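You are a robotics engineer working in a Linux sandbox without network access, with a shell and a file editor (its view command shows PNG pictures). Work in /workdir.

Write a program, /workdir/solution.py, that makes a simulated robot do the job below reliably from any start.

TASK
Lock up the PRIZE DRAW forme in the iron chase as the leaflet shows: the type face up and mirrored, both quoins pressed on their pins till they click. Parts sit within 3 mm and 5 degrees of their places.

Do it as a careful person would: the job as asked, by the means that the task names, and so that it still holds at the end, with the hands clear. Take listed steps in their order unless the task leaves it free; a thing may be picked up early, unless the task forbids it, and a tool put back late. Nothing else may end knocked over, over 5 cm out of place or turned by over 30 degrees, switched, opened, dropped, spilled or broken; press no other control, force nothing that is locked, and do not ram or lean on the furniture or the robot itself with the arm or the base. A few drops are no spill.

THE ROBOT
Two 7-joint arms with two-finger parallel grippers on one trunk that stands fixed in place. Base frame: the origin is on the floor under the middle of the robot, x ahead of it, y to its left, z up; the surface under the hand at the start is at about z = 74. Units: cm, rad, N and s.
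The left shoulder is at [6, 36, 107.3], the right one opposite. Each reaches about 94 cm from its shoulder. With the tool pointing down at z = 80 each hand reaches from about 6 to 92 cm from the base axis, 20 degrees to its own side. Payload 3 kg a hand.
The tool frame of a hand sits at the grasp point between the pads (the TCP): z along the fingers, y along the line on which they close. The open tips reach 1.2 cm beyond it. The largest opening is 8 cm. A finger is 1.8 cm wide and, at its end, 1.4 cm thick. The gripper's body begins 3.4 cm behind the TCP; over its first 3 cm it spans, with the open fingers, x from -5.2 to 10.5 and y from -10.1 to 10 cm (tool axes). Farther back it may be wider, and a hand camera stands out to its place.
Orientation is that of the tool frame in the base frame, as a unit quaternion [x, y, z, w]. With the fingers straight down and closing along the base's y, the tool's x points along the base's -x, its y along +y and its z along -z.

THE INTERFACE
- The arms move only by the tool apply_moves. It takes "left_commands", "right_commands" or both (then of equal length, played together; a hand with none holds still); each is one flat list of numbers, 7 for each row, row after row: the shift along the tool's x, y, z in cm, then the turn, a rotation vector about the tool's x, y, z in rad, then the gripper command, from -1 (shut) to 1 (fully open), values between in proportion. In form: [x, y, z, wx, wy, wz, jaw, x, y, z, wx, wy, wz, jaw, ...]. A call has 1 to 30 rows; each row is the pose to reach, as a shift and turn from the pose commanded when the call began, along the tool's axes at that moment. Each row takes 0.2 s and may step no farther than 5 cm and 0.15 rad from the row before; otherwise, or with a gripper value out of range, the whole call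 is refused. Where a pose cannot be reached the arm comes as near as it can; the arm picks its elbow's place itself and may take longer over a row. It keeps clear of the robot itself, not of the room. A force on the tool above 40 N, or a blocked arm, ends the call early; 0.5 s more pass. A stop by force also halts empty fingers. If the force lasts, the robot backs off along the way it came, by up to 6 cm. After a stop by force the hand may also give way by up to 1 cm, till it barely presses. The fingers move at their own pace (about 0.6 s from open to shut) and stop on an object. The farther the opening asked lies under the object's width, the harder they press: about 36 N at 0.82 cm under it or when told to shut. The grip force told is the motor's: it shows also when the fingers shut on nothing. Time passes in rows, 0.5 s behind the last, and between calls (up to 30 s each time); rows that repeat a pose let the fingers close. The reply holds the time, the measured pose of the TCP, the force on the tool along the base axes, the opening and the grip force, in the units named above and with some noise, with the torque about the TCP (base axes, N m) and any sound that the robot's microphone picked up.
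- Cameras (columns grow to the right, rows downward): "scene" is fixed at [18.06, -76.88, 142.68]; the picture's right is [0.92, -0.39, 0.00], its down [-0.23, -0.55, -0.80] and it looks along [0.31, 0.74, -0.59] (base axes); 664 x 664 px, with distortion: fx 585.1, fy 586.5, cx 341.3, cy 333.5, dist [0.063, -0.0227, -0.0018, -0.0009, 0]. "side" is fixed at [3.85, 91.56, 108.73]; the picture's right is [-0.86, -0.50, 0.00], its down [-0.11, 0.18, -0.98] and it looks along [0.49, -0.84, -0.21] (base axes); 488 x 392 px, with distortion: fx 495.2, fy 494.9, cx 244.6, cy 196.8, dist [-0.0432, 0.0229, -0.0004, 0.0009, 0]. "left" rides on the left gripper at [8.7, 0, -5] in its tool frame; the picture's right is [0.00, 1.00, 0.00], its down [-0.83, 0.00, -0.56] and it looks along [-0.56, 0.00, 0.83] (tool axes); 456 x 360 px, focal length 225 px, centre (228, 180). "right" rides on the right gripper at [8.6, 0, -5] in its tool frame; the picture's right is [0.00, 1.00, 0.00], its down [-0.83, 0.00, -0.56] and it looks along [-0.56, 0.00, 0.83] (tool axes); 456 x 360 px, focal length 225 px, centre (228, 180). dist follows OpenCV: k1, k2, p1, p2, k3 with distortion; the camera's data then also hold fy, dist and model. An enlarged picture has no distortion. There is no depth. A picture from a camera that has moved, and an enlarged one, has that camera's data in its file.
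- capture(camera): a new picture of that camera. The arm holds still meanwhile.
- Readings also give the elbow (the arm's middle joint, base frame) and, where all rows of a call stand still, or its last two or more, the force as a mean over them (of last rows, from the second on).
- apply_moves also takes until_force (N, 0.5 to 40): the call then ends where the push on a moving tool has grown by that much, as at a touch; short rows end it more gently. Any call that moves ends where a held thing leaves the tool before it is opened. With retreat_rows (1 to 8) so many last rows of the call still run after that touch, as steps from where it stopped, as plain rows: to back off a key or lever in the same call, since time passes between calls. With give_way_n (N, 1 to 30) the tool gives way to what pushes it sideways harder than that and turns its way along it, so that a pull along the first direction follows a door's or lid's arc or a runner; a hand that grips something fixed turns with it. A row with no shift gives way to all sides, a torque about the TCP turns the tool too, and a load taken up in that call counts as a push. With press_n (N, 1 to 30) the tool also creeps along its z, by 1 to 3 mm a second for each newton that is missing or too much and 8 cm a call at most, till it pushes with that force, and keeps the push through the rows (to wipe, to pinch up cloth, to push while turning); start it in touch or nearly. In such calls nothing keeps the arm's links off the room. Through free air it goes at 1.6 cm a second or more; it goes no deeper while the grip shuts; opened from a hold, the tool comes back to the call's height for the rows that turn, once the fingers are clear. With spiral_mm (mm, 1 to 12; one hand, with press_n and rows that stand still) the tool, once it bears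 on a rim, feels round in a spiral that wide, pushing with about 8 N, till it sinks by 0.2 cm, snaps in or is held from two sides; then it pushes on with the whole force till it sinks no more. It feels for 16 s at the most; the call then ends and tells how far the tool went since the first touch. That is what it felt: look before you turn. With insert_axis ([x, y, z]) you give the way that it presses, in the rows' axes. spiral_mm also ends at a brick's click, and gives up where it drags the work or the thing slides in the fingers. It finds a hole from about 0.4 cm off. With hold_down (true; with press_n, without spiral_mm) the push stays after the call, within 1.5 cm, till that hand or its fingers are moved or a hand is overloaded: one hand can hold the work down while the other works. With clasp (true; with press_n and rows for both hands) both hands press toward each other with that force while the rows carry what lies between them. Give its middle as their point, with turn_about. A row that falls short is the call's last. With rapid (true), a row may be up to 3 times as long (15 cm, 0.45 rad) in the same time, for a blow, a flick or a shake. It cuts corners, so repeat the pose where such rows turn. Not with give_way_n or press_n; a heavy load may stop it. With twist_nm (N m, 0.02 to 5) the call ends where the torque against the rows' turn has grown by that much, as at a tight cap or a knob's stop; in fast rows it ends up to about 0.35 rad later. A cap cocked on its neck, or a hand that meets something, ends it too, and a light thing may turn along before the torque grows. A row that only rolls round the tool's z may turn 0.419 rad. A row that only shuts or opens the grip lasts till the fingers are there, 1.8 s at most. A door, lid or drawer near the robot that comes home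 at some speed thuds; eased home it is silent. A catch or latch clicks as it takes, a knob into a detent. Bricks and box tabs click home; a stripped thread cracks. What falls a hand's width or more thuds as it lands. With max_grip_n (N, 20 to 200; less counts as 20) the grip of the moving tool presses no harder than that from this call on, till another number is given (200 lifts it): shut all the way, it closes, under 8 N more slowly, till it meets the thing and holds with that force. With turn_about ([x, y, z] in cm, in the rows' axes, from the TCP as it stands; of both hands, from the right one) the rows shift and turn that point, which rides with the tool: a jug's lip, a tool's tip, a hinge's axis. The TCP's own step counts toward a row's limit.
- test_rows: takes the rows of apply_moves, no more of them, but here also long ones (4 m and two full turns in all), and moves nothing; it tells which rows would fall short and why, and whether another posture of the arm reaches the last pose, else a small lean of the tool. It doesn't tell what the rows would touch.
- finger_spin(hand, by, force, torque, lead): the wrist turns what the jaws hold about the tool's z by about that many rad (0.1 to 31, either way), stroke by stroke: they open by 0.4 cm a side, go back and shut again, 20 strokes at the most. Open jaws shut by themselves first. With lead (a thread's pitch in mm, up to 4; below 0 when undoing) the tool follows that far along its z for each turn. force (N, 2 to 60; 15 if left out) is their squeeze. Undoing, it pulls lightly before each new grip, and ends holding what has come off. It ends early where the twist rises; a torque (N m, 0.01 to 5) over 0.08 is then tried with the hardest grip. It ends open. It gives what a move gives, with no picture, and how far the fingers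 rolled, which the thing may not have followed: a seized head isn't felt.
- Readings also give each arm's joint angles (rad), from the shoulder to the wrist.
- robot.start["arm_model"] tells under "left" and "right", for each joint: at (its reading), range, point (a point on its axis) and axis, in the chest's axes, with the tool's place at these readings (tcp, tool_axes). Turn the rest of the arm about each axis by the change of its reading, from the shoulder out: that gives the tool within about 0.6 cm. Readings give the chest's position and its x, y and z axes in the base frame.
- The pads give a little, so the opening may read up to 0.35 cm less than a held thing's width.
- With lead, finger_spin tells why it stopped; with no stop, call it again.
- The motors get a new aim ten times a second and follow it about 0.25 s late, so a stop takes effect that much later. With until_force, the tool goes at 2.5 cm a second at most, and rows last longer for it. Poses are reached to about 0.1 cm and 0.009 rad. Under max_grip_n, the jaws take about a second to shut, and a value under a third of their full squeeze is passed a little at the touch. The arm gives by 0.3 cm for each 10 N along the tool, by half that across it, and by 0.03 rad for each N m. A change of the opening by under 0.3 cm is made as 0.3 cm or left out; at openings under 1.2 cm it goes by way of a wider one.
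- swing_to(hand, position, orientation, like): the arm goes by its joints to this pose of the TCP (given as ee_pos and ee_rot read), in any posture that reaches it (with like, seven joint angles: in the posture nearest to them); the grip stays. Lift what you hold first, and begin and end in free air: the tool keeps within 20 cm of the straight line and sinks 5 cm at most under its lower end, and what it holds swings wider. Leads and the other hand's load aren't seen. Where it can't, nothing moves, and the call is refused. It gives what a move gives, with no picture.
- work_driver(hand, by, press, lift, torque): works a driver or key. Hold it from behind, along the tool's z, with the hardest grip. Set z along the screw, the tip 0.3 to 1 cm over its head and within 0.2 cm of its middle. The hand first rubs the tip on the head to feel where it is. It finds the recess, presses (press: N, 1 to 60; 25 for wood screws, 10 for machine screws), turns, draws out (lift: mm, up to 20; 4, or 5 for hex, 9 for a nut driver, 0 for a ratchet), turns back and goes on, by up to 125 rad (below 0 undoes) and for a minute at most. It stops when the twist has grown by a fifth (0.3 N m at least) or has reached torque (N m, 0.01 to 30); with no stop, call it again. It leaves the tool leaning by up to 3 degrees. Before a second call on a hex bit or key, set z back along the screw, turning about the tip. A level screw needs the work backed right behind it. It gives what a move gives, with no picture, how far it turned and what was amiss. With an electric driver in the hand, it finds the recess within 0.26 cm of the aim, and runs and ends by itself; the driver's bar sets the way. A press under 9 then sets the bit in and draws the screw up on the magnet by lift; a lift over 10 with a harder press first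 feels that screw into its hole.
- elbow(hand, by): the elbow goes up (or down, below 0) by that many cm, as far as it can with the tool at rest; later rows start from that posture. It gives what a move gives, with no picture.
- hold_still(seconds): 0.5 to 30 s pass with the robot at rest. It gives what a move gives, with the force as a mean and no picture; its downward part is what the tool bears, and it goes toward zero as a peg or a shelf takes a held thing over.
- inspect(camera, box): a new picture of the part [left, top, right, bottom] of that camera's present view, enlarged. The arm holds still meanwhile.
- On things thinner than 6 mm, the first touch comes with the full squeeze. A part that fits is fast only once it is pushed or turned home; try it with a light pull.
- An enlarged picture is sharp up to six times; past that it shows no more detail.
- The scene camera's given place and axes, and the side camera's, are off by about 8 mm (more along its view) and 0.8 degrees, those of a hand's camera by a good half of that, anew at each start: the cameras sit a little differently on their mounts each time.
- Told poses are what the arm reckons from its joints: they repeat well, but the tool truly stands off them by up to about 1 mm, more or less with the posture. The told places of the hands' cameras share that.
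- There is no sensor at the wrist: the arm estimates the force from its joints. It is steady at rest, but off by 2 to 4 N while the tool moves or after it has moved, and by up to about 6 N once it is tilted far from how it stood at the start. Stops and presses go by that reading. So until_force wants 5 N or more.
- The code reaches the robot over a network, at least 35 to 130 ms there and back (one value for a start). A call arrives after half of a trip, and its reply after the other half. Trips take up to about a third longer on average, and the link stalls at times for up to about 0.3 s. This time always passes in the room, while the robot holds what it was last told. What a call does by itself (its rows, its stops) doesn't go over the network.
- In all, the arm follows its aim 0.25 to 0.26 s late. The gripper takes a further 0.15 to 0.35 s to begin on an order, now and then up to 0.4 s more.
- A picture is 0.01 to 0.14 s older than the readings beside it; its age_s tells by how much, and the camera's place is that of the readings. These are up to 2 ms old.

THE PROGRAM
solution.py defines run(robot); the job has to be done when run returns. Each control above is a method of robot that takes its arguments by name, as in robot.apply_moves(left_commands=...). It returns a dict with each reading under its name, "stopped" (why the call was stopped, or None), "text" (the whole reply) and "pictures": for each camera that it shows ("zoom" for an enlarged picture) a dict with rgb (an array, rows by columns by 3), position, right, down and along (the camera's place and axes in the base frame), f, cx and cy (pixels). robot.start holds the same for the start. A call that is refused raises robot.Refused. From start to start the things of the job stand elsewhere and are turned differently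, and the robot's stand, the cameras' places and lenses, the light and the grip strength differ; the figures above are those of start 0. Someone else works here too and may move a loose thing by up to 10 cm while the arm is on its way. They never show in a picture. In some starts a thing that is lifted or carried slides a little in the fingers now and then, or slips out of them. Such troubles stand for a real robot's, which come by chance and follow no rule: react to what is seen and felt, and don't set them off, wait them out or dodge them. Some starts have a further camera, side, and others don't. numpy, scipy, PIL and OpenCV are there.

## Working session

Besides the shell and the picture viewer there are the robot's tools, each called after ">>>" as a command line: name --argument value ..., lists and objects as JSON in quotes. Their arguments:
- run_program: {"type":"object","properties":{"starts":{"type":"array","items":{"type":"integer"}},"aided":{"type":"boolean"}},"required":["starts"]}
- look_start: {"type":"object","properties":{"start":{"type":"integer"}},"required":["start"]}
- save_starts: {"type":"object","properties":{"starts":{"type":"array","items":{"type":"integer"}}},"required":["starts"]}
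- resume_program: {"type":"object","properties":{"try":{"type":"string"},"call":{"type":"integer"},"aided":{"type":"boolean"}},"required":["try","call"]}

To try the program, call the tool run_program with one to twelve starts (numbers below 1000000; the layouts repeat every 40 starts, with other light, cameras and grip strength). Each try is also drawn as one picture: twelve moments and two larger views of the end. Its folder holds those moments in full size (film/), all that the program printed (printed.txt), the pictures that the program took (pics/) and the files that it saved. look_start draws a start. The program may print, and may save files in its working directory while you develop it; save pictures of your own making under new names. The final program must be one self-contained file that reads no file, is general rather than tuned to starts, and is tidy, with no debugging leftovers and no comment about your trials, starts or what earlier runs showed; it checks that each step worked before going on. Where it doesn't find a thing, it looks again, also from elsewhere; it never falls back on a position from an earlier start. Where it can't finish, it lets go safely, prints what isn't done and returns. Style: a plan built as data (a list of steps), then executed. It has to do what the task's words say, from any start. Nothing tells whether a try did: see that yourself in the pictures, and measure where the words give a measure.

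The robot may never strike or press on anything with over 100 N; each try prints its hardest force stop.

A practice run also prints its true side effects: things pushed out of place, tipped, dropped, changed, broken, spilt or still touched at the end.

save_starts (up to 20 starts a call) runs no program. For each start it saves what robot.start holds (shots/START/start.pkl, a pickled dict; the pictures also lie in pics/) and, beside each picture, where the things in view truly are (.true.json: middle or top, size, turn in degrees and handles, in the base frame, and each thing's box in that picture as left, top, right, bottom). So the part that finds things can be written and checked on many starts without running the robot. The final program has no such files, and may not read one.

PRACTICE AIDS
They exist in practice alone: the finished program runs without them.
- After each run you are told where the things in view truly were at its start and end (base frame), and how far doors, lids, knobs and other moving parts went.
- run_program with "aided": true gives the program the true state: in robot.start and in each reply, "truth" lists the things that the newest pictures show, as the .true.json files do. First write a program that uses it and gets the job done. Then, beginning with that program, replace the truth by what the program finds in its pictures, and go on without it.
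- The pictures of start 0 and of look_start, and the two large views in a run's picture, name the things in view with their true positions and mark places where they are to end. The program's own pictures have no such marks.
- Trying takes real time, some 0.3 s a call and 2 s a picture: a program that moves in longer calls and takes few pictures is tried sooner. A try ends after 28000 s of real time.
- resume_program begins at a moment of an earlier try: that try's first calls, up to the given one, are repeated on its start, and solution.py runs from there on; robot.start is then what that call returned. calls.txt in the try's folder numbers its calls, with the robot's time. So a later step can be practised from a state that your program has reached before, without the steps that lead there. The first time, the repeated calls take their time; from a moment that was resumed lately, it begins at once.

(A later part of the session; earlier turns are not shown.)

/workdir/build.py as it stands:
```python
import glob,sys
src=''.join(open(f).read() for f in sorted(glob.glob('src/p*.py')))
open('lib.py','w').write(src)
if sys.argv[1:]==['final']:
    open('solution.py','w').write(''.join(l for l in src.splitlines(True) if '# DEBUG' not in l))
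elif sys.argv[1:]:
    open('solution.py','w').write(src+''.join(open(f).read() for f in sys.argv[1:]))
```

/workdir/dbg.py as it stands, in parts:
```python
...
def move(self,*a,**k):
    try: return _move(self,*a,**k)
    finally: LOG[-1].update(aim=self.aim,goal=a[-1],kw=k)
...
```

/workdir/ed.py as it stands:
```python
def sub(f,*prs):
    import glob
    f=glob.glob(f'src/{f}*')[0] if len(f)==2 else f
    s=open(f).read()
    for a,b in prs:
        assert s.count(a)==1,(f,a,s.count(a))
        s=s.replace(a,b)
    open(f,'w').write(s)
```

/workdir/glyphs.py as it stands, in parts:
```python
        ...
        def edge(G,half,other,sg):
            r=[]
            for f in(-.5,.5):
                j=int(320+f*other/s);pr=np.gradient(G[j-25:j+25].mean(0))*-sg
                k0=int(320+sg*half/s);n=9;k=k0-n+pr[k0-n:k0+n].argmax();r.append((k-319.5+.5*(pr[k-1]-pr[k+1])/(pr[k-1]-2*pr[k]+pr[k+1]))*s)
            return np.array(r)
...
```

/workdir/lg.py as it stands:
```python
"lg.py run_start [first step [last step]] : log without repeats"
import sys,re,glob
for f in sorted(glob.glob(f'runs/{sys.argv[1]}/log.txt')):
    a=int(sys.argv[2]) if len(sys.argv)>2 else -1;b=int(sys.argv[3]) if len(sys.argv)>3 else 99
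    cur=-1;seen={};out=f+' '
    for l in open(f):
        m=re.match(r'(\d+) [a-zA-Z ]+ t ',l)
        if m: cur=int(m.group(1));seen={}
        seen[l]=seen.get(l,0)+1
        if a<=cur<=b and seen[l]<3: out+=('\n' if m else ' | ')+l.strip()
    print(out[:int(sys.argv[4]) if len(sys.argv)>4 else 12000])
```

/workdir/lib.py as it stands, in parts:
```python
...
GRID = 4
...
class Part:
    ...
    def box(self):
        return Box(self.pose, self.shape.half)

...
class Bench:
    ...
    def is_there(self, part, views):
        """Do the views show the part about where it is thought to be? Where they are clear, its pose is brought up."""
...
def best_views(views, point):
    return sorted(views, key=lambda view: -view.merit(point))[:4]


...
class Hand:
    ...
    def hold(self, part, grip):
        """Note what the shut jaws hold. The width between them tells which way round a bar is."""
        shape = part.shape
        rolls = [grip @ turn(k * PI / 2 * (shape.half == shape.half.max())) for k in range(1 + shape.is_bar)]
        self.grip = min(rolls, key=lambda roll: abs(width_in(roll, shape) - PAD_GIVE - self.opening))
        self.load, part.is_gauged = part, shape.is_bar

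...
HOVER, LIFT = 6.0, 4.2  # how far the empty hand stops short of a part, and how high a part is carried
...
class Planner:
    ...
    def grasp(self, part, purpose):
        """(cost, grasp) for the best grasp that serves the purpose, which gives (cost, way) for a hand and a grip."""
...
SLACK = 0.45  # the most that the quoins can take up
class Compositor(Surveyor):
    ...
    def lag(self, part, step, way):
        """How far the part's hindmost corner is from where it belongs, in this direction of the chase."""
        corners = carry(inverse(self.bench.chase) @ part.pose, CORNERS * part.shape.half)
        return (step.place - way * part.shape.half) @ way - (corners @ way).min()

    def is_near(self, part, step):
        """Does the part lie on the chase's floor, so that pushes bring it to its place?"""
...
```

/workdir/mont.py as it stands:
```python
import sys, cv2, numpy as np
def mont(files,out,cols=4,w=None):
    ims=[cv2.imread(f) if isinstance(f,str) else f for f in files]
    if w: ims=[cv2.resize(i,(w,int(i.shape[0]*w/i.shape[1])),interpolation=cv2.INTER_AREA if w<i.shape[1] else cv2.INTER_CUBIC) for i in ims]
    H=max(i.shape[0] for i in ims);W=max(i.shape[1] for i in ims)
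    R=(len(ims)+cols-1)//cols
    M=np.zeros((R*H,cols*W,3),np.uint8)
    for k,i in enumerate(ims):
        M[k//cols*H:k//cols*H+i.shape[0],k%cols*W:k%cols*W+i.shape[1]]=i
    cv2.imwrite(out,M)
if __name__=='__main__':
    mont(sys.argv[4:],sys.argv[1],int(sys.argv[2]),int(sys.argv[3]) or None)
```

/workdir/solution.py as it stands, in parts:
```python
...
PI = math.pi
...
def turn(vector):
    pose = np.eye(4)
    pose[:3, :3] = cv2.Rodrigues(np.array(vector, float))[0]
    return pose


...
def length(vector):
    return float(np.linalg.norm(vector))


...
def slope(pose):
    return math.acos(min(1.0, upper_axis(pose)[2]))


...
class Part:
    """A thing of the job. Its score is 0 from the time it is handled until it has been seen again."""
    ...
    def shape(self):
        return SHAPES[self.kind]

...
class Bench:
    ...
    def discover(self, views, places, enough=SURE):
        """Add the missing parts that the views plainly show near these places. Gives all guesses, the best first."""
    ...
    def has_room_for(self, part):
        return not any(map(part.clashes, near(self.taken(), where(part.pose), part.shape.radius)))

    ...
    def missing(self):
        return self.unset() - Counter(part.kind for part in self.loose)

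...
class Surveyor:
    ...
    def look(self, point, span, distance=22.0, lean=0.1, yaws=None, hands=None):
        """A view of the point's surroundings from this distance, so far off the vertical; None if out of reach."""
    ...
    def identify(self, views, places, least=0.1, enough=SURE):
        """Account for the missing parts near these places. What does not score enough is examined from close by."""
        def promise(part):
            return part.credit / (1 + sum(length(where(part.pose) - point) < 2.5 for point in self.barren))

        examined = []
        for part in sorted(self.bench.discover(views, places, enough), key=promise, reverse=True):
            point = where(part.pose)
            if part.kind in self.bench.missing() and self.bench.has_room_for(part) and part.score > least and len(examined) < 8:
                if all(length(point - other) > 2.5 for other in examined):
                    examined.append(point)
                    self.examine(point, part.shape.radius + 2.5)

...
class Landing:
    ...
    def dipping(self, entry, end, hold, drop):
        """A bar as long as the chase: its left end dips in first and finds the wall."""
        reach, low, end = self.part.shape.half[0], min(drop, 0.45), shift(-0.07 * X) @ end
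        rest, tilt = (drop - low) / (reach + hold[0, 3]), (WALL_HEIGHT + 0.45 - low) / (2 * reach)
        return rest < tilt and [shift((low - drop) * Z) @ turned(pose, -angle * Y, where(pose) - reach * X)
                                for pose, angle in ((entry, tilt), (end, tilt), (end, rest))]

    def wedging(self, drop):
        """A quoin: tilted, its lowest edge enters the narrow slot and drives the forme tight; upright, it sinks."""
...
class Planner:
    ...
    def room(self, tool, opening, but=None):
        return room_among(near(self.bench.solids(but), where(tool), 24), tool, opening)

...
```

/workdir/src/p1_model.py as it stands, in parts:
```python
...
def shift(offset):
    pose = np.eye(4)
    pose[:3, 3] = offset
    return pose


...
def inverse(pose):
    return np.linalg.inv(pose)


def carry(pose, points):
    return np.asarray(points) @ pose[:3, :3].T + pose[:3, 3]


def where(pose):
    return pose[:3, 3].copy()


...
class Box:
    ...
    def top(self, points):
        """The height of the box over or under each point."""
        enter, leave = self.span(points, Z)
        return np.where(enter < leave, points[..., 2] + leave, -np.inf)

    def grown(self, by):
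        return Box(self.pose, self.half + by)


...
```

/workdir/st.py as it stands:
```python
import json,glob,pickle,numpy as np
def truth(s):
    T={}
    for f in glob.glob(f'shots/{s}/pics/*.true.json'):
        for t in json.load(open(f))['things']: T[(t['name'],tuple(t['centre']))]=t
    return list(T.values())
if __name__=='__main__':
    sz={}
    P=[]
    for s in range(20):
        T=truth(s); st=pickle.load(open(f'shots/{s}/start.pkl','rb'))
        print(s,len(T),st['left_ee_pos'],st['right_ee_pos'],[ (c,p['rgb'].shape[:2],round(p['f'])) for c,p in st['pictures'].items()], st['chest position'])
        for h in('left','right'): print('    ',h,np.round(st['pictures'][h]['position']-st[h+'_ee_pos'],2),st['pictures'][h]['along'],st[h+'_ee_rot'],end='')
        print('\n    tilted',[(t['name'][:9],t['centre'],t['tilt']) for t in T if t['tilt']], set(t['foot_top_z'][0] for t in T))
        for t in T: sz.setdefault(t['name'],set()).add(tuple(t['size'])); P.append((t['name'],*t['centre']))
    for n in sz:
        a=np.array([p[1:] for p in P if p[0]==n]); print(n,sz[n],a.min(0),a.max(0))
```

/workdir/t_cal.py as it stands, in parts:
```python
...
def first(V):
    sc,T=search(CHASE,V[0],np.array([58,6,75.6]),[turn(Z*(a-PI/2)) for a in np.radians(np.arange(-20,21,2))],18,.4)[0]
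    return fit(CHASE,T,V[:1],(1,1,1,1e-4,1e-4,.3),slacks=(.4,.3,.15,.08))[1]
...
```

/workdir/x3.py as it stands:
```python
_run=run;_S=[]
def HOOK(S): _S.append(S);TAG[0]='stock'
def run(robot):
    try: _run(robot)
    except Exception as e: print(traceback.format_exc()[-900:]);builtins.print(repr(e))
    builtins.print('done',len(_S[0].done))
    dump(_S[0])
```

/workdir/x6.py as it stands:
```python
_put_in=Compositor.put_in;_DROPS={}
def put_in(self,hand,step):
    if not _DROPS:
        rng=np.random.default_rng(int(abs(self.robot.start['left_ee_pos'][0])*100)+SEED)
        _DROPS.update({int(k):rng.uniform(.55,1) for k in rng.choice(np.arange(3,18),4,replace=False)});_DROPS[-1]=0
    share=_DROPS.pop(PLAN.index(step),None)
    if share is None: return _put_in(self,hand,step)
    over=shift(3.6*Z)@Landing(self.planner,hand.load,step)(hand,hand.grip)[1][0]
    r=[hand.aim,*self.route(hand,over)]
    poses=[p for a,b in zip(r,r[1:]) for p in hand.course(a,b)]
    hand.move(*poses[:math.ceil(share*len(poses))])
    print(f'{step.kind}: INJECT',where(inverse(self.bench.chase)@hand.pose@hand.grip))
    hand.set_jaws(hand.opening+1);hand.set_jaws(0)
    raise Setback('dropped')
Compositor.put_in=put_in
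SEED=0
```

View /workdir/runs/028_start41/film.png

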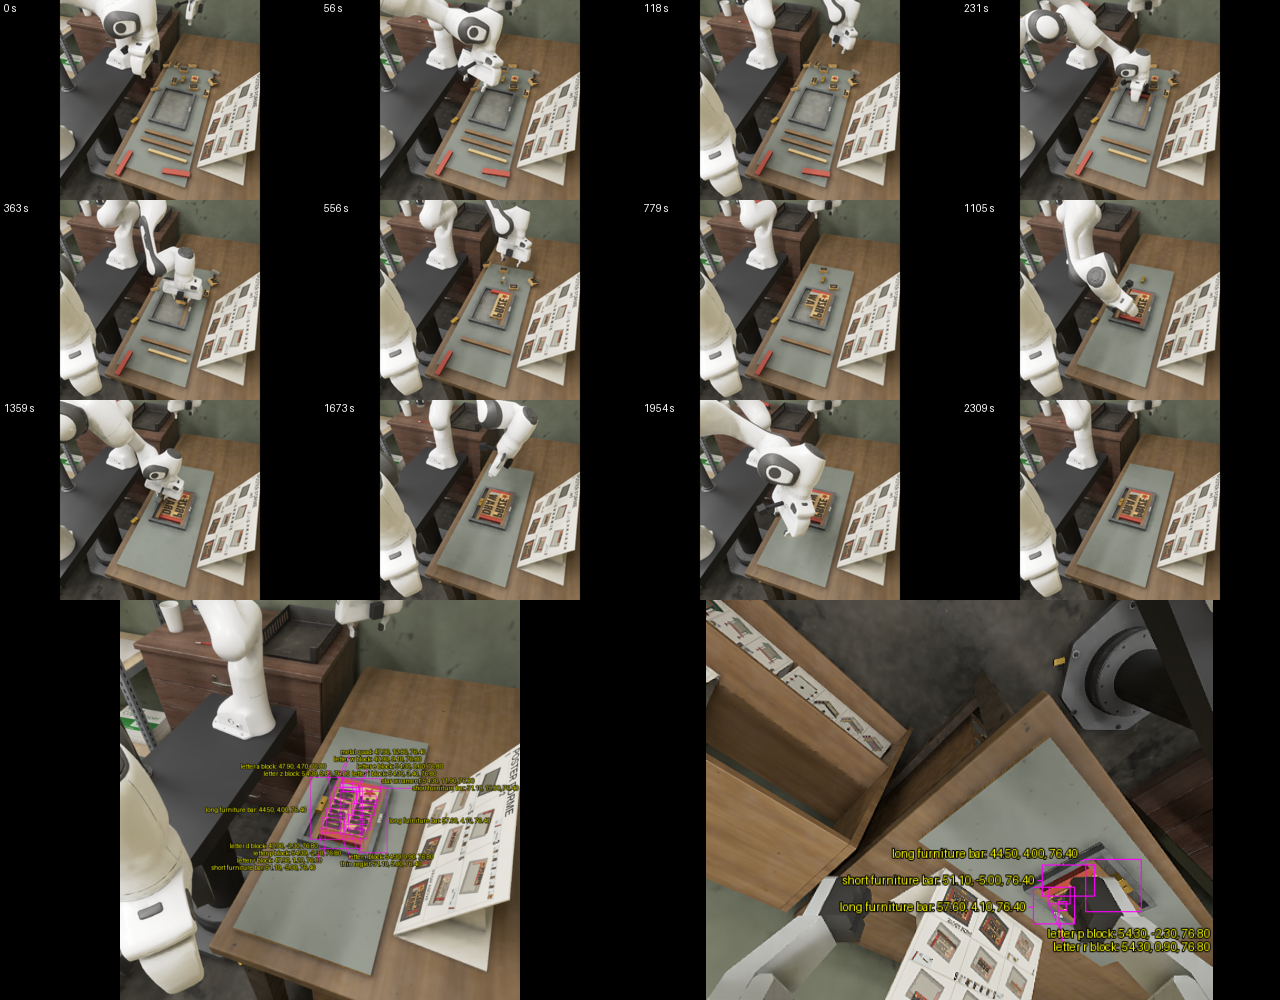

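```bash
cd /workdir && ls runs/028_start41 runs/021_start25 runs/027_start41 2>/dev/null; ls runs | wc -l; grep -h "held thing left" runs/0{17,18,19,20,21,27,28}_*/log.txt | sed 's/(.*//' | awk -F: '{print $2}' | sort | uniq -c | sort -k5 -n; grep -c "held thing left" runs/0{17,18,19,20,21}_*/log.txt | awk -F: '{printf "%s ", $2}'; echo; grep -h "   lay" runs/0{17,18,19,20,21,27,28}_*/log.txt | awk '{print $3}' | tr -d '[' | sort -n | head -30 | tr '\n' ' '; python lg.py 028_start41 16 16 3000
```

```text
runs/021_start25:
calls.txt
film.png
log.txt
printed.txt
solution.py

runs/027_start41:
calls.txt
film.png
log.txt
printed.txt
solution.py

runs/028_start41:
calls.txt
film.png
log.txt
printed.txt
solution.py
99
      2  stopped in row 1 
     12  stopped in row 3 
      4  stopped in row 4 
      3  stopped in row 5 
      3  stopped in row 6 
      1  stopped in row 10 
      1  stopped in row 13 
      1  stopped in row 14 
0 0 1 0 0 1 0 0 0 3 0 2 1 0 0 0 0 0 0 1 0 0 2 0 0 
39.26 39.26 39.26 39.26 39.29 42.18 42.26 44.19 44.29 45.22 45.28 45.28 45.28 45.28 45.29 45.29 49.22 49.22 49.22 49.22 49.22 49.22 49.22 49.22 49.22 49.22 49.22 49.22 49.22 49.22 runs/028_start41/log.txt 
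16 long quoin t 1158.6 pic 147 | grasp left [0 0 1.53] lean 0 open 3.5 | hover 0.96 [0.01 0.09 -0.02] 0 | rival 0.817 | width -0.02 | long quoin: INJECT [-0.06 -7.5 6.03] | long quoin: dropped | recognise [42.58 4.31 77.81] long quoin 0.915 True 0.703 | grasp right [0 0.68 0.83] lean 0.11 open 7.09 | hover 0.98 [0 0.06 -0.14] 0.582 | rival 0.716 | width -0.01 | lay right [45.29 -19.91 76.37] 0 0.6 | long quoin: stopped in row 5 (right hand): the held thing left the tool; the commanded pose is now the measured one | recognise [42.76 0.72 78.14] long quoin 0.934 True 0.354 | grasp right [0 0 1.53] lean 0.07 open 3.5 | hover 0.94 [0.03 0.09 -0.06] 0.378 | rival 0.696 | width -0.02 | in hand 0.9 0.9 [0.04 -0.03 0.24] [-0.01] | chase 0.68 [-0.04 0.07 0] 0.0007 | landing [0 0 0.18] | long quoin: the long quoin does not find its pin | in hand 0.93 0.93 [-0.01 0.01 0.03] [0.01] | chase 0.63 [0.03 0 0] 0.0007 | landing [0 0 0.18] | long quoin: the long quoin does not find its pin | in hand 0.93 0.93 [0 0 0.01] [0.01] | chase 0.64 [0.02 0 0] 0.0006 | lay right [45.29 -19.91 76.37] 0 0.00794 | in hand 0.81 0.81 [-0.02 0 -0.02] [-0.05] | seen 0.97 0 | chase 0.78 [-0.02 0.08 0] -0.0016 | chase 0.82 [0.05 -0.02 0] -0.0014 | audit 0.45 | grasp right [0 0 1.53] lean 0 open 3.5 | hover 0.98 [0.02 -0.09 0] 0 | rival 0.711 | in hand 0.95 0.95 [0 -0.02 -0.03] [-0.01] | chase 0.63 [0 -0.11 0] -0.0007 | landing [0 0 0.39] | long quoin: the long quoin came down on something | in hand 0.95 0.95 [0 0 -0.01] [0] | chase 0.65 [0 -0.01 0] 0.0012 | landing [0 0 0.4] | in hand 0.95 0.95 [0 0 0] [0] | chase 0.65 [0.03 0.02 0] -0.0001 | landing [0 0 0.4] | lay right [39.26 28.08 76.37] 0 0.0145 | in hand 0.93 0.93 [-0.02 0 -0.01] [0] | seen 0.97 0 | grasp right [-1.74 0 1.53] lean 0 open 3.5 | hover 0.97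 [-0.03 0.02 -0.01] 0 | rival 0.708 | width -0.04 | in hand 0.96 0.96 [-0.14 -0.03 0.15] [-0.07] | chase 0.67 [0.01 -0.01 0] 0.0006 | landing [0 0 0.39] | chase 0.67 [-0.02 0 0] -0.0022 | seen 0.85 0 | chase 0.86 [0.02 0.03 0] 0.0013 | chase 0.82 [-0.01 -0.13 0] -0.0027 | audit 0.164 | lag [0.01 -0.08] | touch [-0.07 -7.4 3.51] | press [-0.05 -7.42 3.38] snap | chase 0.75 [0.05 0.06 0] 0.0004 | seen 0.86 0 | lag [0.02 -0.05] | chase 0.82 [0 0.01 0] 0.0009 | chase 0.84 [-0.01 -0.15 0] -0.0012 | audit 0.147
```

```bash
cd /workdir && python lg.py 028_start49 14 14 3500; echo; python lg.py 028_start47 9 9 2500; free -g; nproc
```

```text
runs/028_start49/log.txt 
14 short bar t 1662.3 pic 258 | grasp right [0 5.26 0.79] lean 0.14 open 3.81 | hover 0.98 [0.26 0.02 -0.13] 0.184 | rival 0.345 | width -0.07 | short bar: INJECT [16.01 3.62 4.4] | short bar: dropped | recognise [63.67 -11.73 76.04] short bar 0.973 True 6.75e-07 | short bar: the short bar cannot be taken as it seems to lie | recognise [63.73 -11.72 76.04] short bar 0.971 True 6.14e-07 | drag right [63.68 -11.74 78.05] [-1.57 0.65 0] | seen 0.98 0 | drag right [62.11 -10.91 78.02] [-0.92 -0.38 0] | seen 0.98 0 | drag right [61.29 -11.27 78.02] [-2.6 0 0] | chase 0.73 [0.08 -0.06 0] -0.0022 | chase 0.78 [0.03 -0.05 0] -0.0002 | audit 0.243 | short bar: the short bar cannot be taken as it seems to lie | recognise [58.75 -11.45 76.04] short bar 0.98 True 2.51e-06 | drag right [58.75 -11.4 77.99] [-0.28 -0.11 0] | seen 0.96 0 | drag right [58.57 -11.5 78.02] [-2.6 0 0] | seen 0.97 0 | drag right [55.98 -11.49 78.02] [-0.28 -0.11 0] | seen 0.92 0 | chase 0.79 [0.01 -0.05 0] -0.0026 | chase 0.85 [-0.08 0.09 0] 0.0045 | audit 0.16 | recognise [55.78 -11.63 76.04] short bar 0.978 True 1.05e-06 | drag right [55.83 -11.49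 78] [-0.55 -0.23 0] | seen 0.91 0 | drag right [55.33 -11.69 78.02] [-2.6 0 0] | seen 0.95 0 | grasp right [0 -5.26 0.79] lean 0 open 3.81 | hover 0.95 [0.15 0 0.01] 0 | rival 0.275 | width -0.07 | in hand 0.81 0.81 [0.05 -0.02 0.07] [-0.04] | chase 0.79 [0.1 -0.05 0] -0.0005 | landing [-0.16 -1.6 0.18] | chase 0.74 [-0.04 0.03 0] 0.0046 | seen 0.92 0 | chase 0.82 [-0.04 0.02 0] -0.0002 | chase 0.85 [0.05 -0.04 0] -0.0001 | audit 0.197 | lag [1.79 0.21] | drag right [59.31 -5 78.42] [1.95 -0.01 0] | chase 0.72 [0.01 0.01 0] -0.0023 | seen 0.95 0 | lag [0.03 0.1]

runs/028_start47/log.txt 
9 quad t 1433.5 pic 290 | grasp left [0 0 1.04] lean 0.3 open 3.99 | hover 0.27 [-0.17 0.2 0.25] 0.516 | quad: the quad is not where it was | recognise [66.94 44.24 75.23] quad 0.574 True 0.631 | grasp left [0 1.59 0.79] lean 0.21 open 3.39 | hover 0.47 [0.04 -0.06 -0.07] 0.658 | rival 0.382 | quad: there is no room for the fingers at the quad | grasp left [0 -1.59 1.04] lean 0.23 open 3.99 | hover 0.47 [0.06 -0.05 -0.07] 0.652 | rival 0.364 | quad: stopped in row 1 (left hand): the force on the tool passed its limit at 40 N (the readings are from after the stop); the commanded pose is now the measured one | grasp left [0 0 1.04] lean 0.23 open 3.99 | hover 0.13 [0.43 -0.22 0.1] 0.67 | quad: the quad is not where it was | recognise [68.64 43.61 74.73] quad 0.832 True 1.03e-06 | grasp left [0 -2.09 0.79] lean 0 open 3.99 | hover 0.85 [0.03 -0.01 -0.03] 0 | rival 0.33 | width -0.05 | in hand 0.48 0.48 [0.06 -0.01 -0.06] [-0.01] | chase 0.83 [-0.01 0.09 0] -0.0005 | landing [-0.16 -1.6 0.18] | chase 0.86 [0.03 0.07 0] 0.0015 | seen 0.93 0 | lag [1.84 0.06] | drag left [46.07 12.82 78.32] [2 0 0] | chase 0.74 [-0.01 -0.02 0] -0.0001 | seen 0.97 0 | chase 0.82 [-0.02 0.04 0] 0.0005 | chase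 0.77 [-0.03 0.03 0] 0.0027 | audit 0.0767 | lag [-0.01 0.13]
               total        used        free      shared  buff/cache   available
Mem:               3           0           3           0           0           3
Swap:              0           0           0
2
```

```bash
cd /workdir && python lg.py 028_start47 7 7 3500 | sed 's/recognise/r/g'; echo; python lg.py 028_start49 7 7 2500| sed 's/recognise/r/g'; echo;  python lg.py 028_start46 11 11 2500| sed 's/recognise/r/g'; ls runs/028_start47; cat dv.py
```

```text
runs/028_start47/log.txt 
7 P t 399.5 pic 74 | grasp left [0 0 1.41] lean 0 open 6.78 | hover 0.07 [0.6 -0.36 0] 0 | P: the P is not where it was | r [59.81 40.54 76.31] P 0.806 True 6.24e-07 | grasp left [0 0 1.16] lean 0 open 4.8 | hover 0.77 [0.01 0.04 -0.02] 0 | rival 0.477 | width -0.08 | P: INJECT [-3.79 5.39 7.93] | P: dropped | r [57.69 -22.68 77.6] long bar 0.256 True 0.664 | r [49.29 -23.64 77.5] P 0.0783 True 0.611 | r [30.5 30.8 74.15] long bar 0.236 False 0.483 | r [31.36 34.81 75.27] P 0.0951 True 0.639 | r [50.77 42.78 77.62] P 0.0698 True 0.601 | r [57 -22.7 77.6] long bar 0.174 True 0.615 | r [30.58 30.65 74.01] long bar 0.162 True 2.14e-07 | r [49.23 -23.67 77.47] long bar 0.246 False 0.864 | r [30.65 44.95 74.69] quad 0.21 True 0.629 | r [64.16 -22.62 76.02] long bar 0.165 True 0.685 | r [52.18 -10.74 78.1] quad 0.237 False 0.334 | r [55.46 -23.84 77.95] reglet 0.178 True 0.573 | r [30.65 30.66 74.61] long bar 0.209 False 0.499 | r [53.58 -0.28 79.04] P 0.211 True 4.48e-07 | r [31.69 39.65 75.25] P 0.0865 True 0.423 | r [54.33 -22.7 77.62] P 0.085 True 0.51 | r [51.35 -9.82 79.03] quad 0.205 True 0.113 | r [49.29 -23.64 77.53] P 0.0931 True 0.572 | r [52.81 6.94 79.03] P 0.84 True 3.37e-07 | grasp right [0 0 1.41] lean 0 open 6.78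 | hover 0.95 [0.04 -0.05 -0.06] 0 | rival 0.489 | width -0.1 | P: stopped in row 1 (right hand): the held thing left the tool; the commanded pose is now the measured one | r [49.26 12.23 76.7] short bar 0.178 True 0.247 | r [30.57 39.32 74.08] quad 0.188 False 0.489 | r [31.46 45.69 75.14] quad 0.217 False 0.384 | r [52.01 -10.76 78.02] quad 0.25 False 0.575 | r [52.6 7.62 79.02] P 0.83 True 7.69e-07 | chase 0.8 [0.04 -0.04 0] 0.0012 | chase 0.7 [-0.02 0.04 0] -0.0021 | audit 0.0752 | grasp right [0 0 1.16] lean 0 open 4.8 | hover 0.84 [0 -0.05 -0.04] 0 | rival 0.481 | width -0.08 | in hand 0.68 0.68 [-0.08 0 -0.04] [0] | chase 0.68 [0.03 -0.11 0] 0.0047 | landing [1.8 0.16 0.18] | chase 0.82 [-0.04 0.03 0] -0.0019 | seen 0.74 0 | lag [0 1.96] | push [-1 0 0] right 0 [10.98 4.17 1.6] -0 | chase 0.74 [-0.04 0.04 0] -0.0007 | seen 0.79 0 | lag [0.05 0.05]

runs/028_start49/log.txt 
7 P t 765.1 pic 113 | grasp left [0 0 1.41] lean 0 open 6.78 | hover 0.73 [-0.04 0.03 -0.02] 0 | rival 0.56 | width -0.09 | P: INJECT [3.49 4.16 7.96] | P: dropped | r [70.21 7.59 78.32] long bar 0.311 False 0.183 | r [64.6 18.14 78.84] short bar 0.229 False 0.435 | r [70.25 3.12 78.32] long bar 0.393 True 0.335 | unwind left [1.27 -1.06 -1.64 2.51 -1.08 1.27 -2.22] | -> [0.31 -0.15 -0.53 2.21 -0.09 1.06 -0.97] | r [40.6 45.43 74.07] long bar 0.14 True 0.409 | r [73.08 -23.39 77.55] P 0.0823 True 0.425 | r [68.77 15.63 79.05] quad 0.237 True 0.693 | r [67.59 18.21 78.39] quad 0.188 True 0.575 | r [70.18 5.72 78.32] long bar 0.414 True 0.469 | r [70.14 2.96 78.32] long bar 0.418 False 0.377 | r [70.14 8.12 79.09] long bar 0.531 True 0.33 | r [40.73 46.09 74.19] P 0.0879 True 0.435 | r [62.68 -0.68 79.13] P 0.868 True 7.94e-07 | grasp right [0 0 1.41] lean 0 open 6.78 | hover 0.92 [-0.04 -0.04 -0.01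] 0 | rival 0.486 | width -0.09 | in hand 0.57 0.57 [0 0 0.01] [0.01] | chase 0.59 [0.05 0 0] 0 | landing [-0.16 0.16 0.36] | chase 0.84 [0.01 -0.18 0] -0.003 | seen 0.86 0 | lag [0.17 0.23] | push [-1 0 0] right 0 [9.39 4.17 1.6] -0 | chase 0.7 [0.03 0.02 0] -0 | seen 0.83 0 | chase 0.78 [-0.07 -0.01 0] 0.0005 | chase 0.7 [0.08 0.02 0] -0.0018 | audit 0.208 | lag [0.13 0.03]

runs/028_start46/log.txt 
11 A t 682.1 pic 101 | grasp left [0 0 1.16] lean 0 open 5.4 | hover 0.86 [0.06 0.01 0] 0 | rival 0.507 | width -0.1 | A: INJECT [-5.31 -1.93 7.97] | A: dropped | r [61.14 5.57 78.98] A 0.178 True 2.49e-07 | r [57.53 6.89 79.03] A 0.281 True 1.62e-07 | r [41.28 45.15 75.66] long bar 0.202 False 0.306 | r [41.43 40.16 75.88] A 0.108 True 0.428 | r [40.82 -5.08 75.03] long bar 0.268 True 0.498 | r [70.43 14.43 78.11] long bar 0.198 False 7.45e-08 | r [60.3 -0.19 78.98] A 0.154 True 0.321 | r [60.63 4.68 78.98] A 0.188 True 0.494 | r [57.36 7.06 79.03] A 0.547 True 4.1e-07 | grasp right [0 0 1.16] lean 0 open 5.4 | hover 0.87 [-0.23 0.15 -0.01] 0 | rival 0.434 | width -0.1 | in hand 0.61 0.61 [-0.06 -0.01 -0.06] [0] | chase 0.68 [-0.15 -0.11 0] -0.0078 | landing [1.8 0.16 0.18] | chase 0.72 [-0.07 0.01 0] -0.0039 | seen 0.78 0 | lag [0.05 1.91] | push [-1 0 0] right 0 [4.76 -2.18 2.25] 1.6 | chase 0.76 [0.01 -0.01 0] 0.0002 | seen 0.71 0 | lag [0.08 0.04]
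calls.txt
film.png
log.txt
printed.txt
solution.py
import os
os.environ['OMP_NUM_THREADS']='1';os.environ['OPENBLAS_NUM_THREADS']='1'
from lib import *
import pickle,time,glob,sys,re
from mont import mont
from st import truth
np.set_printoptions(suppress=True,linewidth=170,precision=3)
def tool_of(r,h): return shift(r[h+'_ee_pos'])@turn(Rotation.from_quat(r[h+'_ee_rot']).as_rotvec())
def cam_of(p): return shift(p['position'])@turn(Rotation.from_matrix(np.array([p['right'],p['down'],p['along']],float).T).as_rotvec())
def views_of(path):
    V=[]
    st=pickle.load(open('shots/%s/start.pkl'%re.search(r'start(\d+)',path).group(1),'rb'))
    rig={h:inverse(cam_of(st['pictures'][h]))@tool_of(st,h) for h in('left','right')}
    for d in pickle.load(open(path,'rb')):
        v=View(d['pic'],cam_of(d['pic'])@rig[d['hand']],d['read'][d['hand']+'_width'],np.eye(4),(0,0.1));v.hand=d['hand'];v.tag=d['tag'];v.rgb=d['pic']['rgb'];V.append(v)
    return V
def draw(v,items,k=2,crop=None):
    im=cv2.resize(v.rgb[...,::-1],None,fx=k,fy=k,interpolation=cv2.INTER_CUBIC)
    for it in items:
        sh,T=it[:2]
        w=sh.edge_weights(carry(inverse(T),v.eye))
        for u in (v.project(carry(T,sh.edges[w>0,:3]))+.5)*k-.5:
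            if abs(u).max()<1e4: cv2.circle(im,tuple(np.rint(u).astype(int)),1,(0,255,0),-1)
        if len(it)>2: cv2.putText(im,it[2],tuple((np.clip(v.project(where(T)),-1e3,1e3)*k).astype(int)),0,.5,(255,255,0),1)
    if crop is not None:
        u=(v.project(crop[0])+.5)*k;r=int(crop[1]/v.pixel_size(crop[0])*k)
        im=cv2.resize(cv2.getRectSubPix(im,(2*r,2*r),tuple(map(float,u))),(330,330),interpolation=cv2.INTER_AREA)
    return im
NAMES={'star ornament':'star','metal quad':'quad','long furniture bar':'long bar','short furniture bar':'short bar','thin reglet':'reglet',**{f'letter {c.lower()} block':c for c in 'PRIZEDAW'}}
S12=[1,3,5,7,9,10,11,12,13,14,15,16]
CH={0:(50,4),1:(50,4),7:(50,4),11:(50,4),3:(55,14),5:(55,4),9:(60,4),16:(60,4),10:(60,14),14:(60,14),12:(65,4),13:(65,4),15:(70,9)}
def true_chase(s): return shift([*CH[s],75.6])@turn(-Z*PI/2)
def load(s):
    C,m=pickle.load(open('cal.pkl','rb'))[s]
    V=views_of(f'runs/009_start{s}/D.pkl' if s else 'runs/005_start0/D.pkl')
    P=carry(C,[(x,y,0) for x in range(-9,10,2) for y in range(-5,6,2)])
    for h in m:
        vs=[v for v in V if v.hand==h]
        if not vs: continue
        t=np.median(np.vstack([tones(v.sample(v.project(P)[None])[0])[v.shows(P)] for v in vs]),0)[1:]
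        for v in vs: v.adjust(m[h],t)
    return C,V
def true_parts(s):
    return [(NAMES[t['name']],shift(t['centre'])@turn(Z*np.radians(t['yaw'])),t['tilt']) for t in truth(s)]
def rec(path,recal=False):
    R=pickle.load(open(glob.glob(f'runs/{path}/R.pkl')[-1],'rb'));V=[]
    for n,d in enumerate(R['rec']):
        v=View(d['pic'],d['tool'],d['opening'],*R['cal'][d['hand']]);v.hand=d['hand'];v.tag=d['tag'];v.rgb=d['pic']['rgb'];v.n=n;v.time=d['time'];v.d=d;V.append(v)
    B=bench_of(R['state'])
    if recal:
        for h in('left','right'):
            pr=[(b,a) for a,b in zip(V,V[1:]) if a.hand==b.hand==h and a.tag=='stock' and length(a.eye-b.eye)<.3 and b.focal>300]
            for v in sum(pr,()): v.adjust(np.eye(4),None)
            m,B.chase,ok=find_mount(*map(list,zip(*pr)),B.chase);print(path,h,len(pr),ok,where(B.chase))
            for v in V:
                if v.hand==h: v.adjust(m,R['cal'][h][1])
    return V,B,R
def bench_of(st):
    B=Bench();B.chase,B.stone,B.leaflet=st['chase'],st['stone'],st['leaflet']
    B.loose=[Part(*p) for p in st['loose']];B.forme=[Part(*p) for p in st['forme']];return B
```

```bash
cd /workdir && python lg.py 028_start41 14 15 3500 | sed 's/recognise/r/g'; grep -h "   audit" runs/0{19,20,21,27,28}_*/log.txt | awk '{printf "%.1f\n", $2}' | sort -n | uniq -c
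```

```text
runs/028_start41/log.txt 
14 short bar t 864.9 pic 117 | grasp left [0 5.26 0.79] lean 0 open 3.81 | hover 0.97 [-0.01 -0.04 -0.01] 0 | rival 0.34 | width -0.07 | in hand 0.94 0.94 [-0.07 0 -0.03] [0.02] | chase 0.59 [0.1 0.01 0] 0.0006 | landing [-0.16 -1.6 0.18] | chase 0.8 [-0.1 -0.05 0] -0.0011 | seen 0.95 0 | lag [1.63 0.1] | drag left [49.46 -4.93 78.32] [1.79 0.01 0] | chase 0.74 [0.05 0 0] -0.0004 | seen 0.87 0 | lag [0.05 0.2] | push [-1 0 0] left 3.2 [13.37 1.5 2.25] -1.6 | chase 0.76 [-0.02 0.04 0] 0.0008 | seen 0.93 0 | lag [0.04 0.04]
15 long bar t 916.2 pic 122 | grasp right [-9.55 0 1.29] lean 0 open 3.39 | hover 0.93 [0.02 -0.03 0.02] 0 | rival 0.785 | width -0.07 | long bar: INJECT [1.45 -4.83 5.48] | long bar: dropped | r [42.88 2.66 77.45] long bar 0.579 True 0.392 | grasp left [-9.55 0 1.29] lean 0.13 open 3.39 | hover 0.79 [-0.38 -0.62 -0.26] 0.723 | rival 1.07 | long bar: a closer look shows how the long bar truly lies | grasp right [-10.99 1.34 0] lean 0.31 open 3.27 | hover 0.86 [-0.04 0.13 -0.11] 0.665 | rival 0 | width -0.06 | in hand 0.92 0.92 [-0.01 -0.01 0.01] [0.01] | handover right [-11.02 1.19 -0.01] [4.78 0 0.79] | width -0.07 | lay left [51.29 -16.91 76.12] 0 0 | in hand 0.89 0.89 [0 0 0.01] [-0.01] | seen 0.94 0 | grasp left [9.55 0 1.29] lean 0 open 3.39 | hover 0.87 [0 -0.01 0] 0 | in hand 0.98 0.98 [-0.01 0.01 0.01] [-0.01] | chase 0.69 [-0.05 0.01 0] -0 | landing [-0.23 0.16 0.7] | chase 0.73 [0.05 0 0] 0.0011 | seen 0.52 0 | chase 0.8 [0.07 0.02 0] -0.0001 | chase 0.85 [-0.09 -0.04 0] -0.0003 | audit 0.072 | lag [0.68 0.18] | drag left [42.96 3.97 78.33] [0.84 0 0] | chase 0.76 [0.03 -0.03 0] 0.0041 | seen 0.55 0 | lag [0.6 0.24] | push [0 1 0] left 3.2 [-0.59 -9.85 2.25] 3.1 | chase 0.72 [0 0 0] -0.0012 | seen 0.8 0 |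 lag [0.42 0.24] | push [0 1 0] left 3.2 [3.91 -9.85 1.6] -3.1 | chase 0.73 [0.02 0.01 0] 0.0001 | seen 0.71 0 | lag [0.37 0.26] | push [0 1 0] left 3.2 [3.91 -9.82 1.6] -3.1 | chase 0.77 [0.05 0.04 0] 0.0016 | seen 0.8 0 | chase 0.82 [0.06 -0.06 0] 0.0005 | chase 0.82 [-0.09 -0.04 0] -0.0019 | audit 0.0693 | lag [0.35 0.2] | chase 0.77 [0.02 -0.05 0] 0.0032 | chase 0.71 [-0.03 0.03 0] -0.002 | audit 0.556
      5 0.0
     78 0.1
     27 0.2
      1 0.3
      1 0.5
      1 0.6
      3 1.1
      1 1.3
```

```bash
cd /workdir && python - <<'E'
from ed import sub
sub('p3',("""        \"\"\"A grid over the stone and round it, at the height of a part's middle.\"\"\"
        return carry(self.stone, [(x, y, 0.7) for x in range(-53, 46, GRID) for y in range(-18, 28, GRID)])
""","""        \"\"\"A grid over the stone and round it, at the height of a part's middle; a part may lie on the forme, too.\"\"\"
        grid = carry(self.stone, [(x, y, 0.7) for x in range(-53, 46, GRID) for y in range(-18, 28, GRID)])
        for part in self.forme:
            grid[:, 2] = np.maximum(grid[:, 2], part.box.grown([0.3, 0.3, 1.0]).top(grid))
        return grid

    def inward(self, point):
        \"\"\"The step, a little upward, that brings a point well in from the table's front edge.\"\"\"
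        return max(0.0, -carry(inverse(self.stone), point)[1] - 11) * (self.stone[:3, 1] + 0.3 * Z)
"""))
sub('p7',("""        hand.hold(part, grasp.grip)
        hand.move(shift(LIFT * Z) @ hand.aim, pace=1.5)
""","""        hand.hold(part, grasp.grip)
        lifted = shift(LIFT * Z) @ hand.aim
        hand.move(lifted, shift(self.bench.inward(where(part.pose))) @ lifted, pace=1.5)
"""),
("""            if not (bench.is_there(part, best_views(views, where(part.pose))) and self.is_near(part, step)):
""","""            is_there = bench.is_there(part, best_views(views, where(part.pose))) and self.is_near(part, step)
            if not is_there or max(self.lag(part, step, way) for way in (Y, -X)) > SLACK + 0.1:
"""))
E
sed -i 's/>2300/>3200/' dbg.py; python build.py dbg.py x3.py && time python smoke.py 2>&1 | tail -n 3; awk 'length>120 && !/# DEBUG/ {print FILENAME": "FNR": "$0}' src/p*.py
```

```text
done 18
src/p3_bench.py: 58:             guesses = [Part(self.kind, self.pose @ turn(quarter * PI / 2 * (half == half.max()))) for quarter in range(4)]
src/p5_look.py: 163:             if part.kind in self.bench.missing() and self.bench.has_room_for(part) and part.score > least and len(examined) < 8:
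src/p6_plan.py: 169:         poses = self.wedging(drop) if step.on_pin else self.dipping(entry, end, hold, drop) if step.spans_chase else [entry, end]
src/p6_plan.py: 170:         if poses and self.planner.room(self.chase @ shift(place + drop * Z) @ hold, width, self.part) > 0.1 - self.leeway:
src/p6_plan.py: 240:         """(cost, grasp) or None for each way to the chase: straight, by a spot on the stone, after being turned over."""
src/p7_work.py: 245:         view = self.look(*((0.3 * point + 0.7 * where(bench.chase), 11.5) if is_inside else (point, part.shape.radius + 3)))
src/p7_work.py: 269:         return is_square and -0.3 < x < (SLACK if step.spans_chase else 3) and -3 < y < 0.3 and z < 0.15 and slope(part.pose) < 0.03
real	0m57.965s
user	0m56.767s
sys	0m0.302s
```

```bash
cd /workdir && python - <<'E'
from ed import sub
sub('p3',("""            guesses = [Part(self.kind, self.pose @ turn(quarter * PI / 2 * (half == half.max()))) for quarter in range(4)]
""","""            guesses = [Part(self.kind, self.pose @ turn(k * PI / 2 * (half == half.max()))) for k in range(4)]
"""))
sub('p5',("""        examined = []
        for part in sorted(self.bench.discover(views, places, enough), key=promise, reverse=True):
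            point = where(part.pose)
            if part.kind in self.bench.missing() and self.bench.has_room_for(part) and part.score > least and len(examined) < 8:
                if all(length(point - other) > 2.5 for other in examined):
""","""        bench, examined = self.bench, []
        for part in sorted(bench.discover(views, places, enough), key=promise, reverse=True):
            point = where(part.pose)
            if part.kind in bench.missing() and bench.has_room_for(part) and part.score > least:
                if len(examined) < 8 and all(length(point - other) > 2.5 for other in examined):
"""))
sub('p6',("""        poses = self.wedging(drop) if step.on_pin else self.dipping(entry, end, hold, drop) if step.spans_chase else [entry, end]
        if poses and self.planner.room(self.chase @ shift(place + drop * Z) @ hold, width, self.part) > 0.1 - self.leeway:
            return 4 * drop ** 2, [self.chase @ pose @ hold for pose in poses]
        return None
""","""        if self.planner.room(self.chase @ shift(place + drop * Z) @ hold, width, self.part) <= 0.1 - self.leeway:
            return None
        poses = [entry, end]
        if step.on_pin:
            poses = self.wedging(drop)
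        elif step.spans_chase:
            poses = self.dipping(entry, end, hold, drop)
        return (4 * drop ** 2, [self.chase @ pose @ hold for pose in poses]) if poses else None
"""),
("""        \"\"\"(cost, grasp) or None for each way to the chase: straight, by a spot on the stone, after being turned over.\"\"\"
""","""        \"\"\"(cost, grasp) or None for each way to the chase: straight, by a spot on the stone, or turned over first.\"\"\"
"""))
sub('p7',("""        view = self.look(*((0.3 * point + 0.7 * where(bench.chase), 11.5) if is_inside else (point, part.shape.radius + 3)))
""","""        middle, span = (0.3 * point + 0.7 * where(bench.chase), 11.5) if is_inside else (point, part.shape.radius + 3)
        view = self.look(middle, span)
"""),
("""        return is_square and -0.3 < x < (SLACK if step.spans_chase else 3) and -3 < y < 0.3 and z < 0.15 and slope(part.pose) < 0.03
""","""        is_down = z < 0.15 and slope(part.pose) < 0.03
        return is_square and is_down and -0.3 < x < (SLACK if step.spans_chase else 3) and -3 < y < 0.3
"""))
E
awk 'length>120 && !/# DEBUG/ {print FILENAME": "FNR": "$0}' src/p*.py; python build.py dbg.py x3.py && python smoke.py 2>&1 | tail -n 3; python build.py final; python -m pyflakes solution.py 2>&1 | head; python -m pycodestyle --max-line-length=120 solution.py 2>&1 | head; sed -i 's/^SEED=0/SEED=5/' x6.py; python build.py dbg.py x3.py x6.py
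```

```text
done 18
python3.13: No module named pyflakes
python3.13: No module named pycodestyle
```

```bash
cd /workdir && sed -i 's/^SEED=5/SEED=0/' x6.py; python build.py dbg.py x3.py x6.py; tail -n 2 solution.py
```

```text
Compositor.put_in=put_in
SEED=0
```

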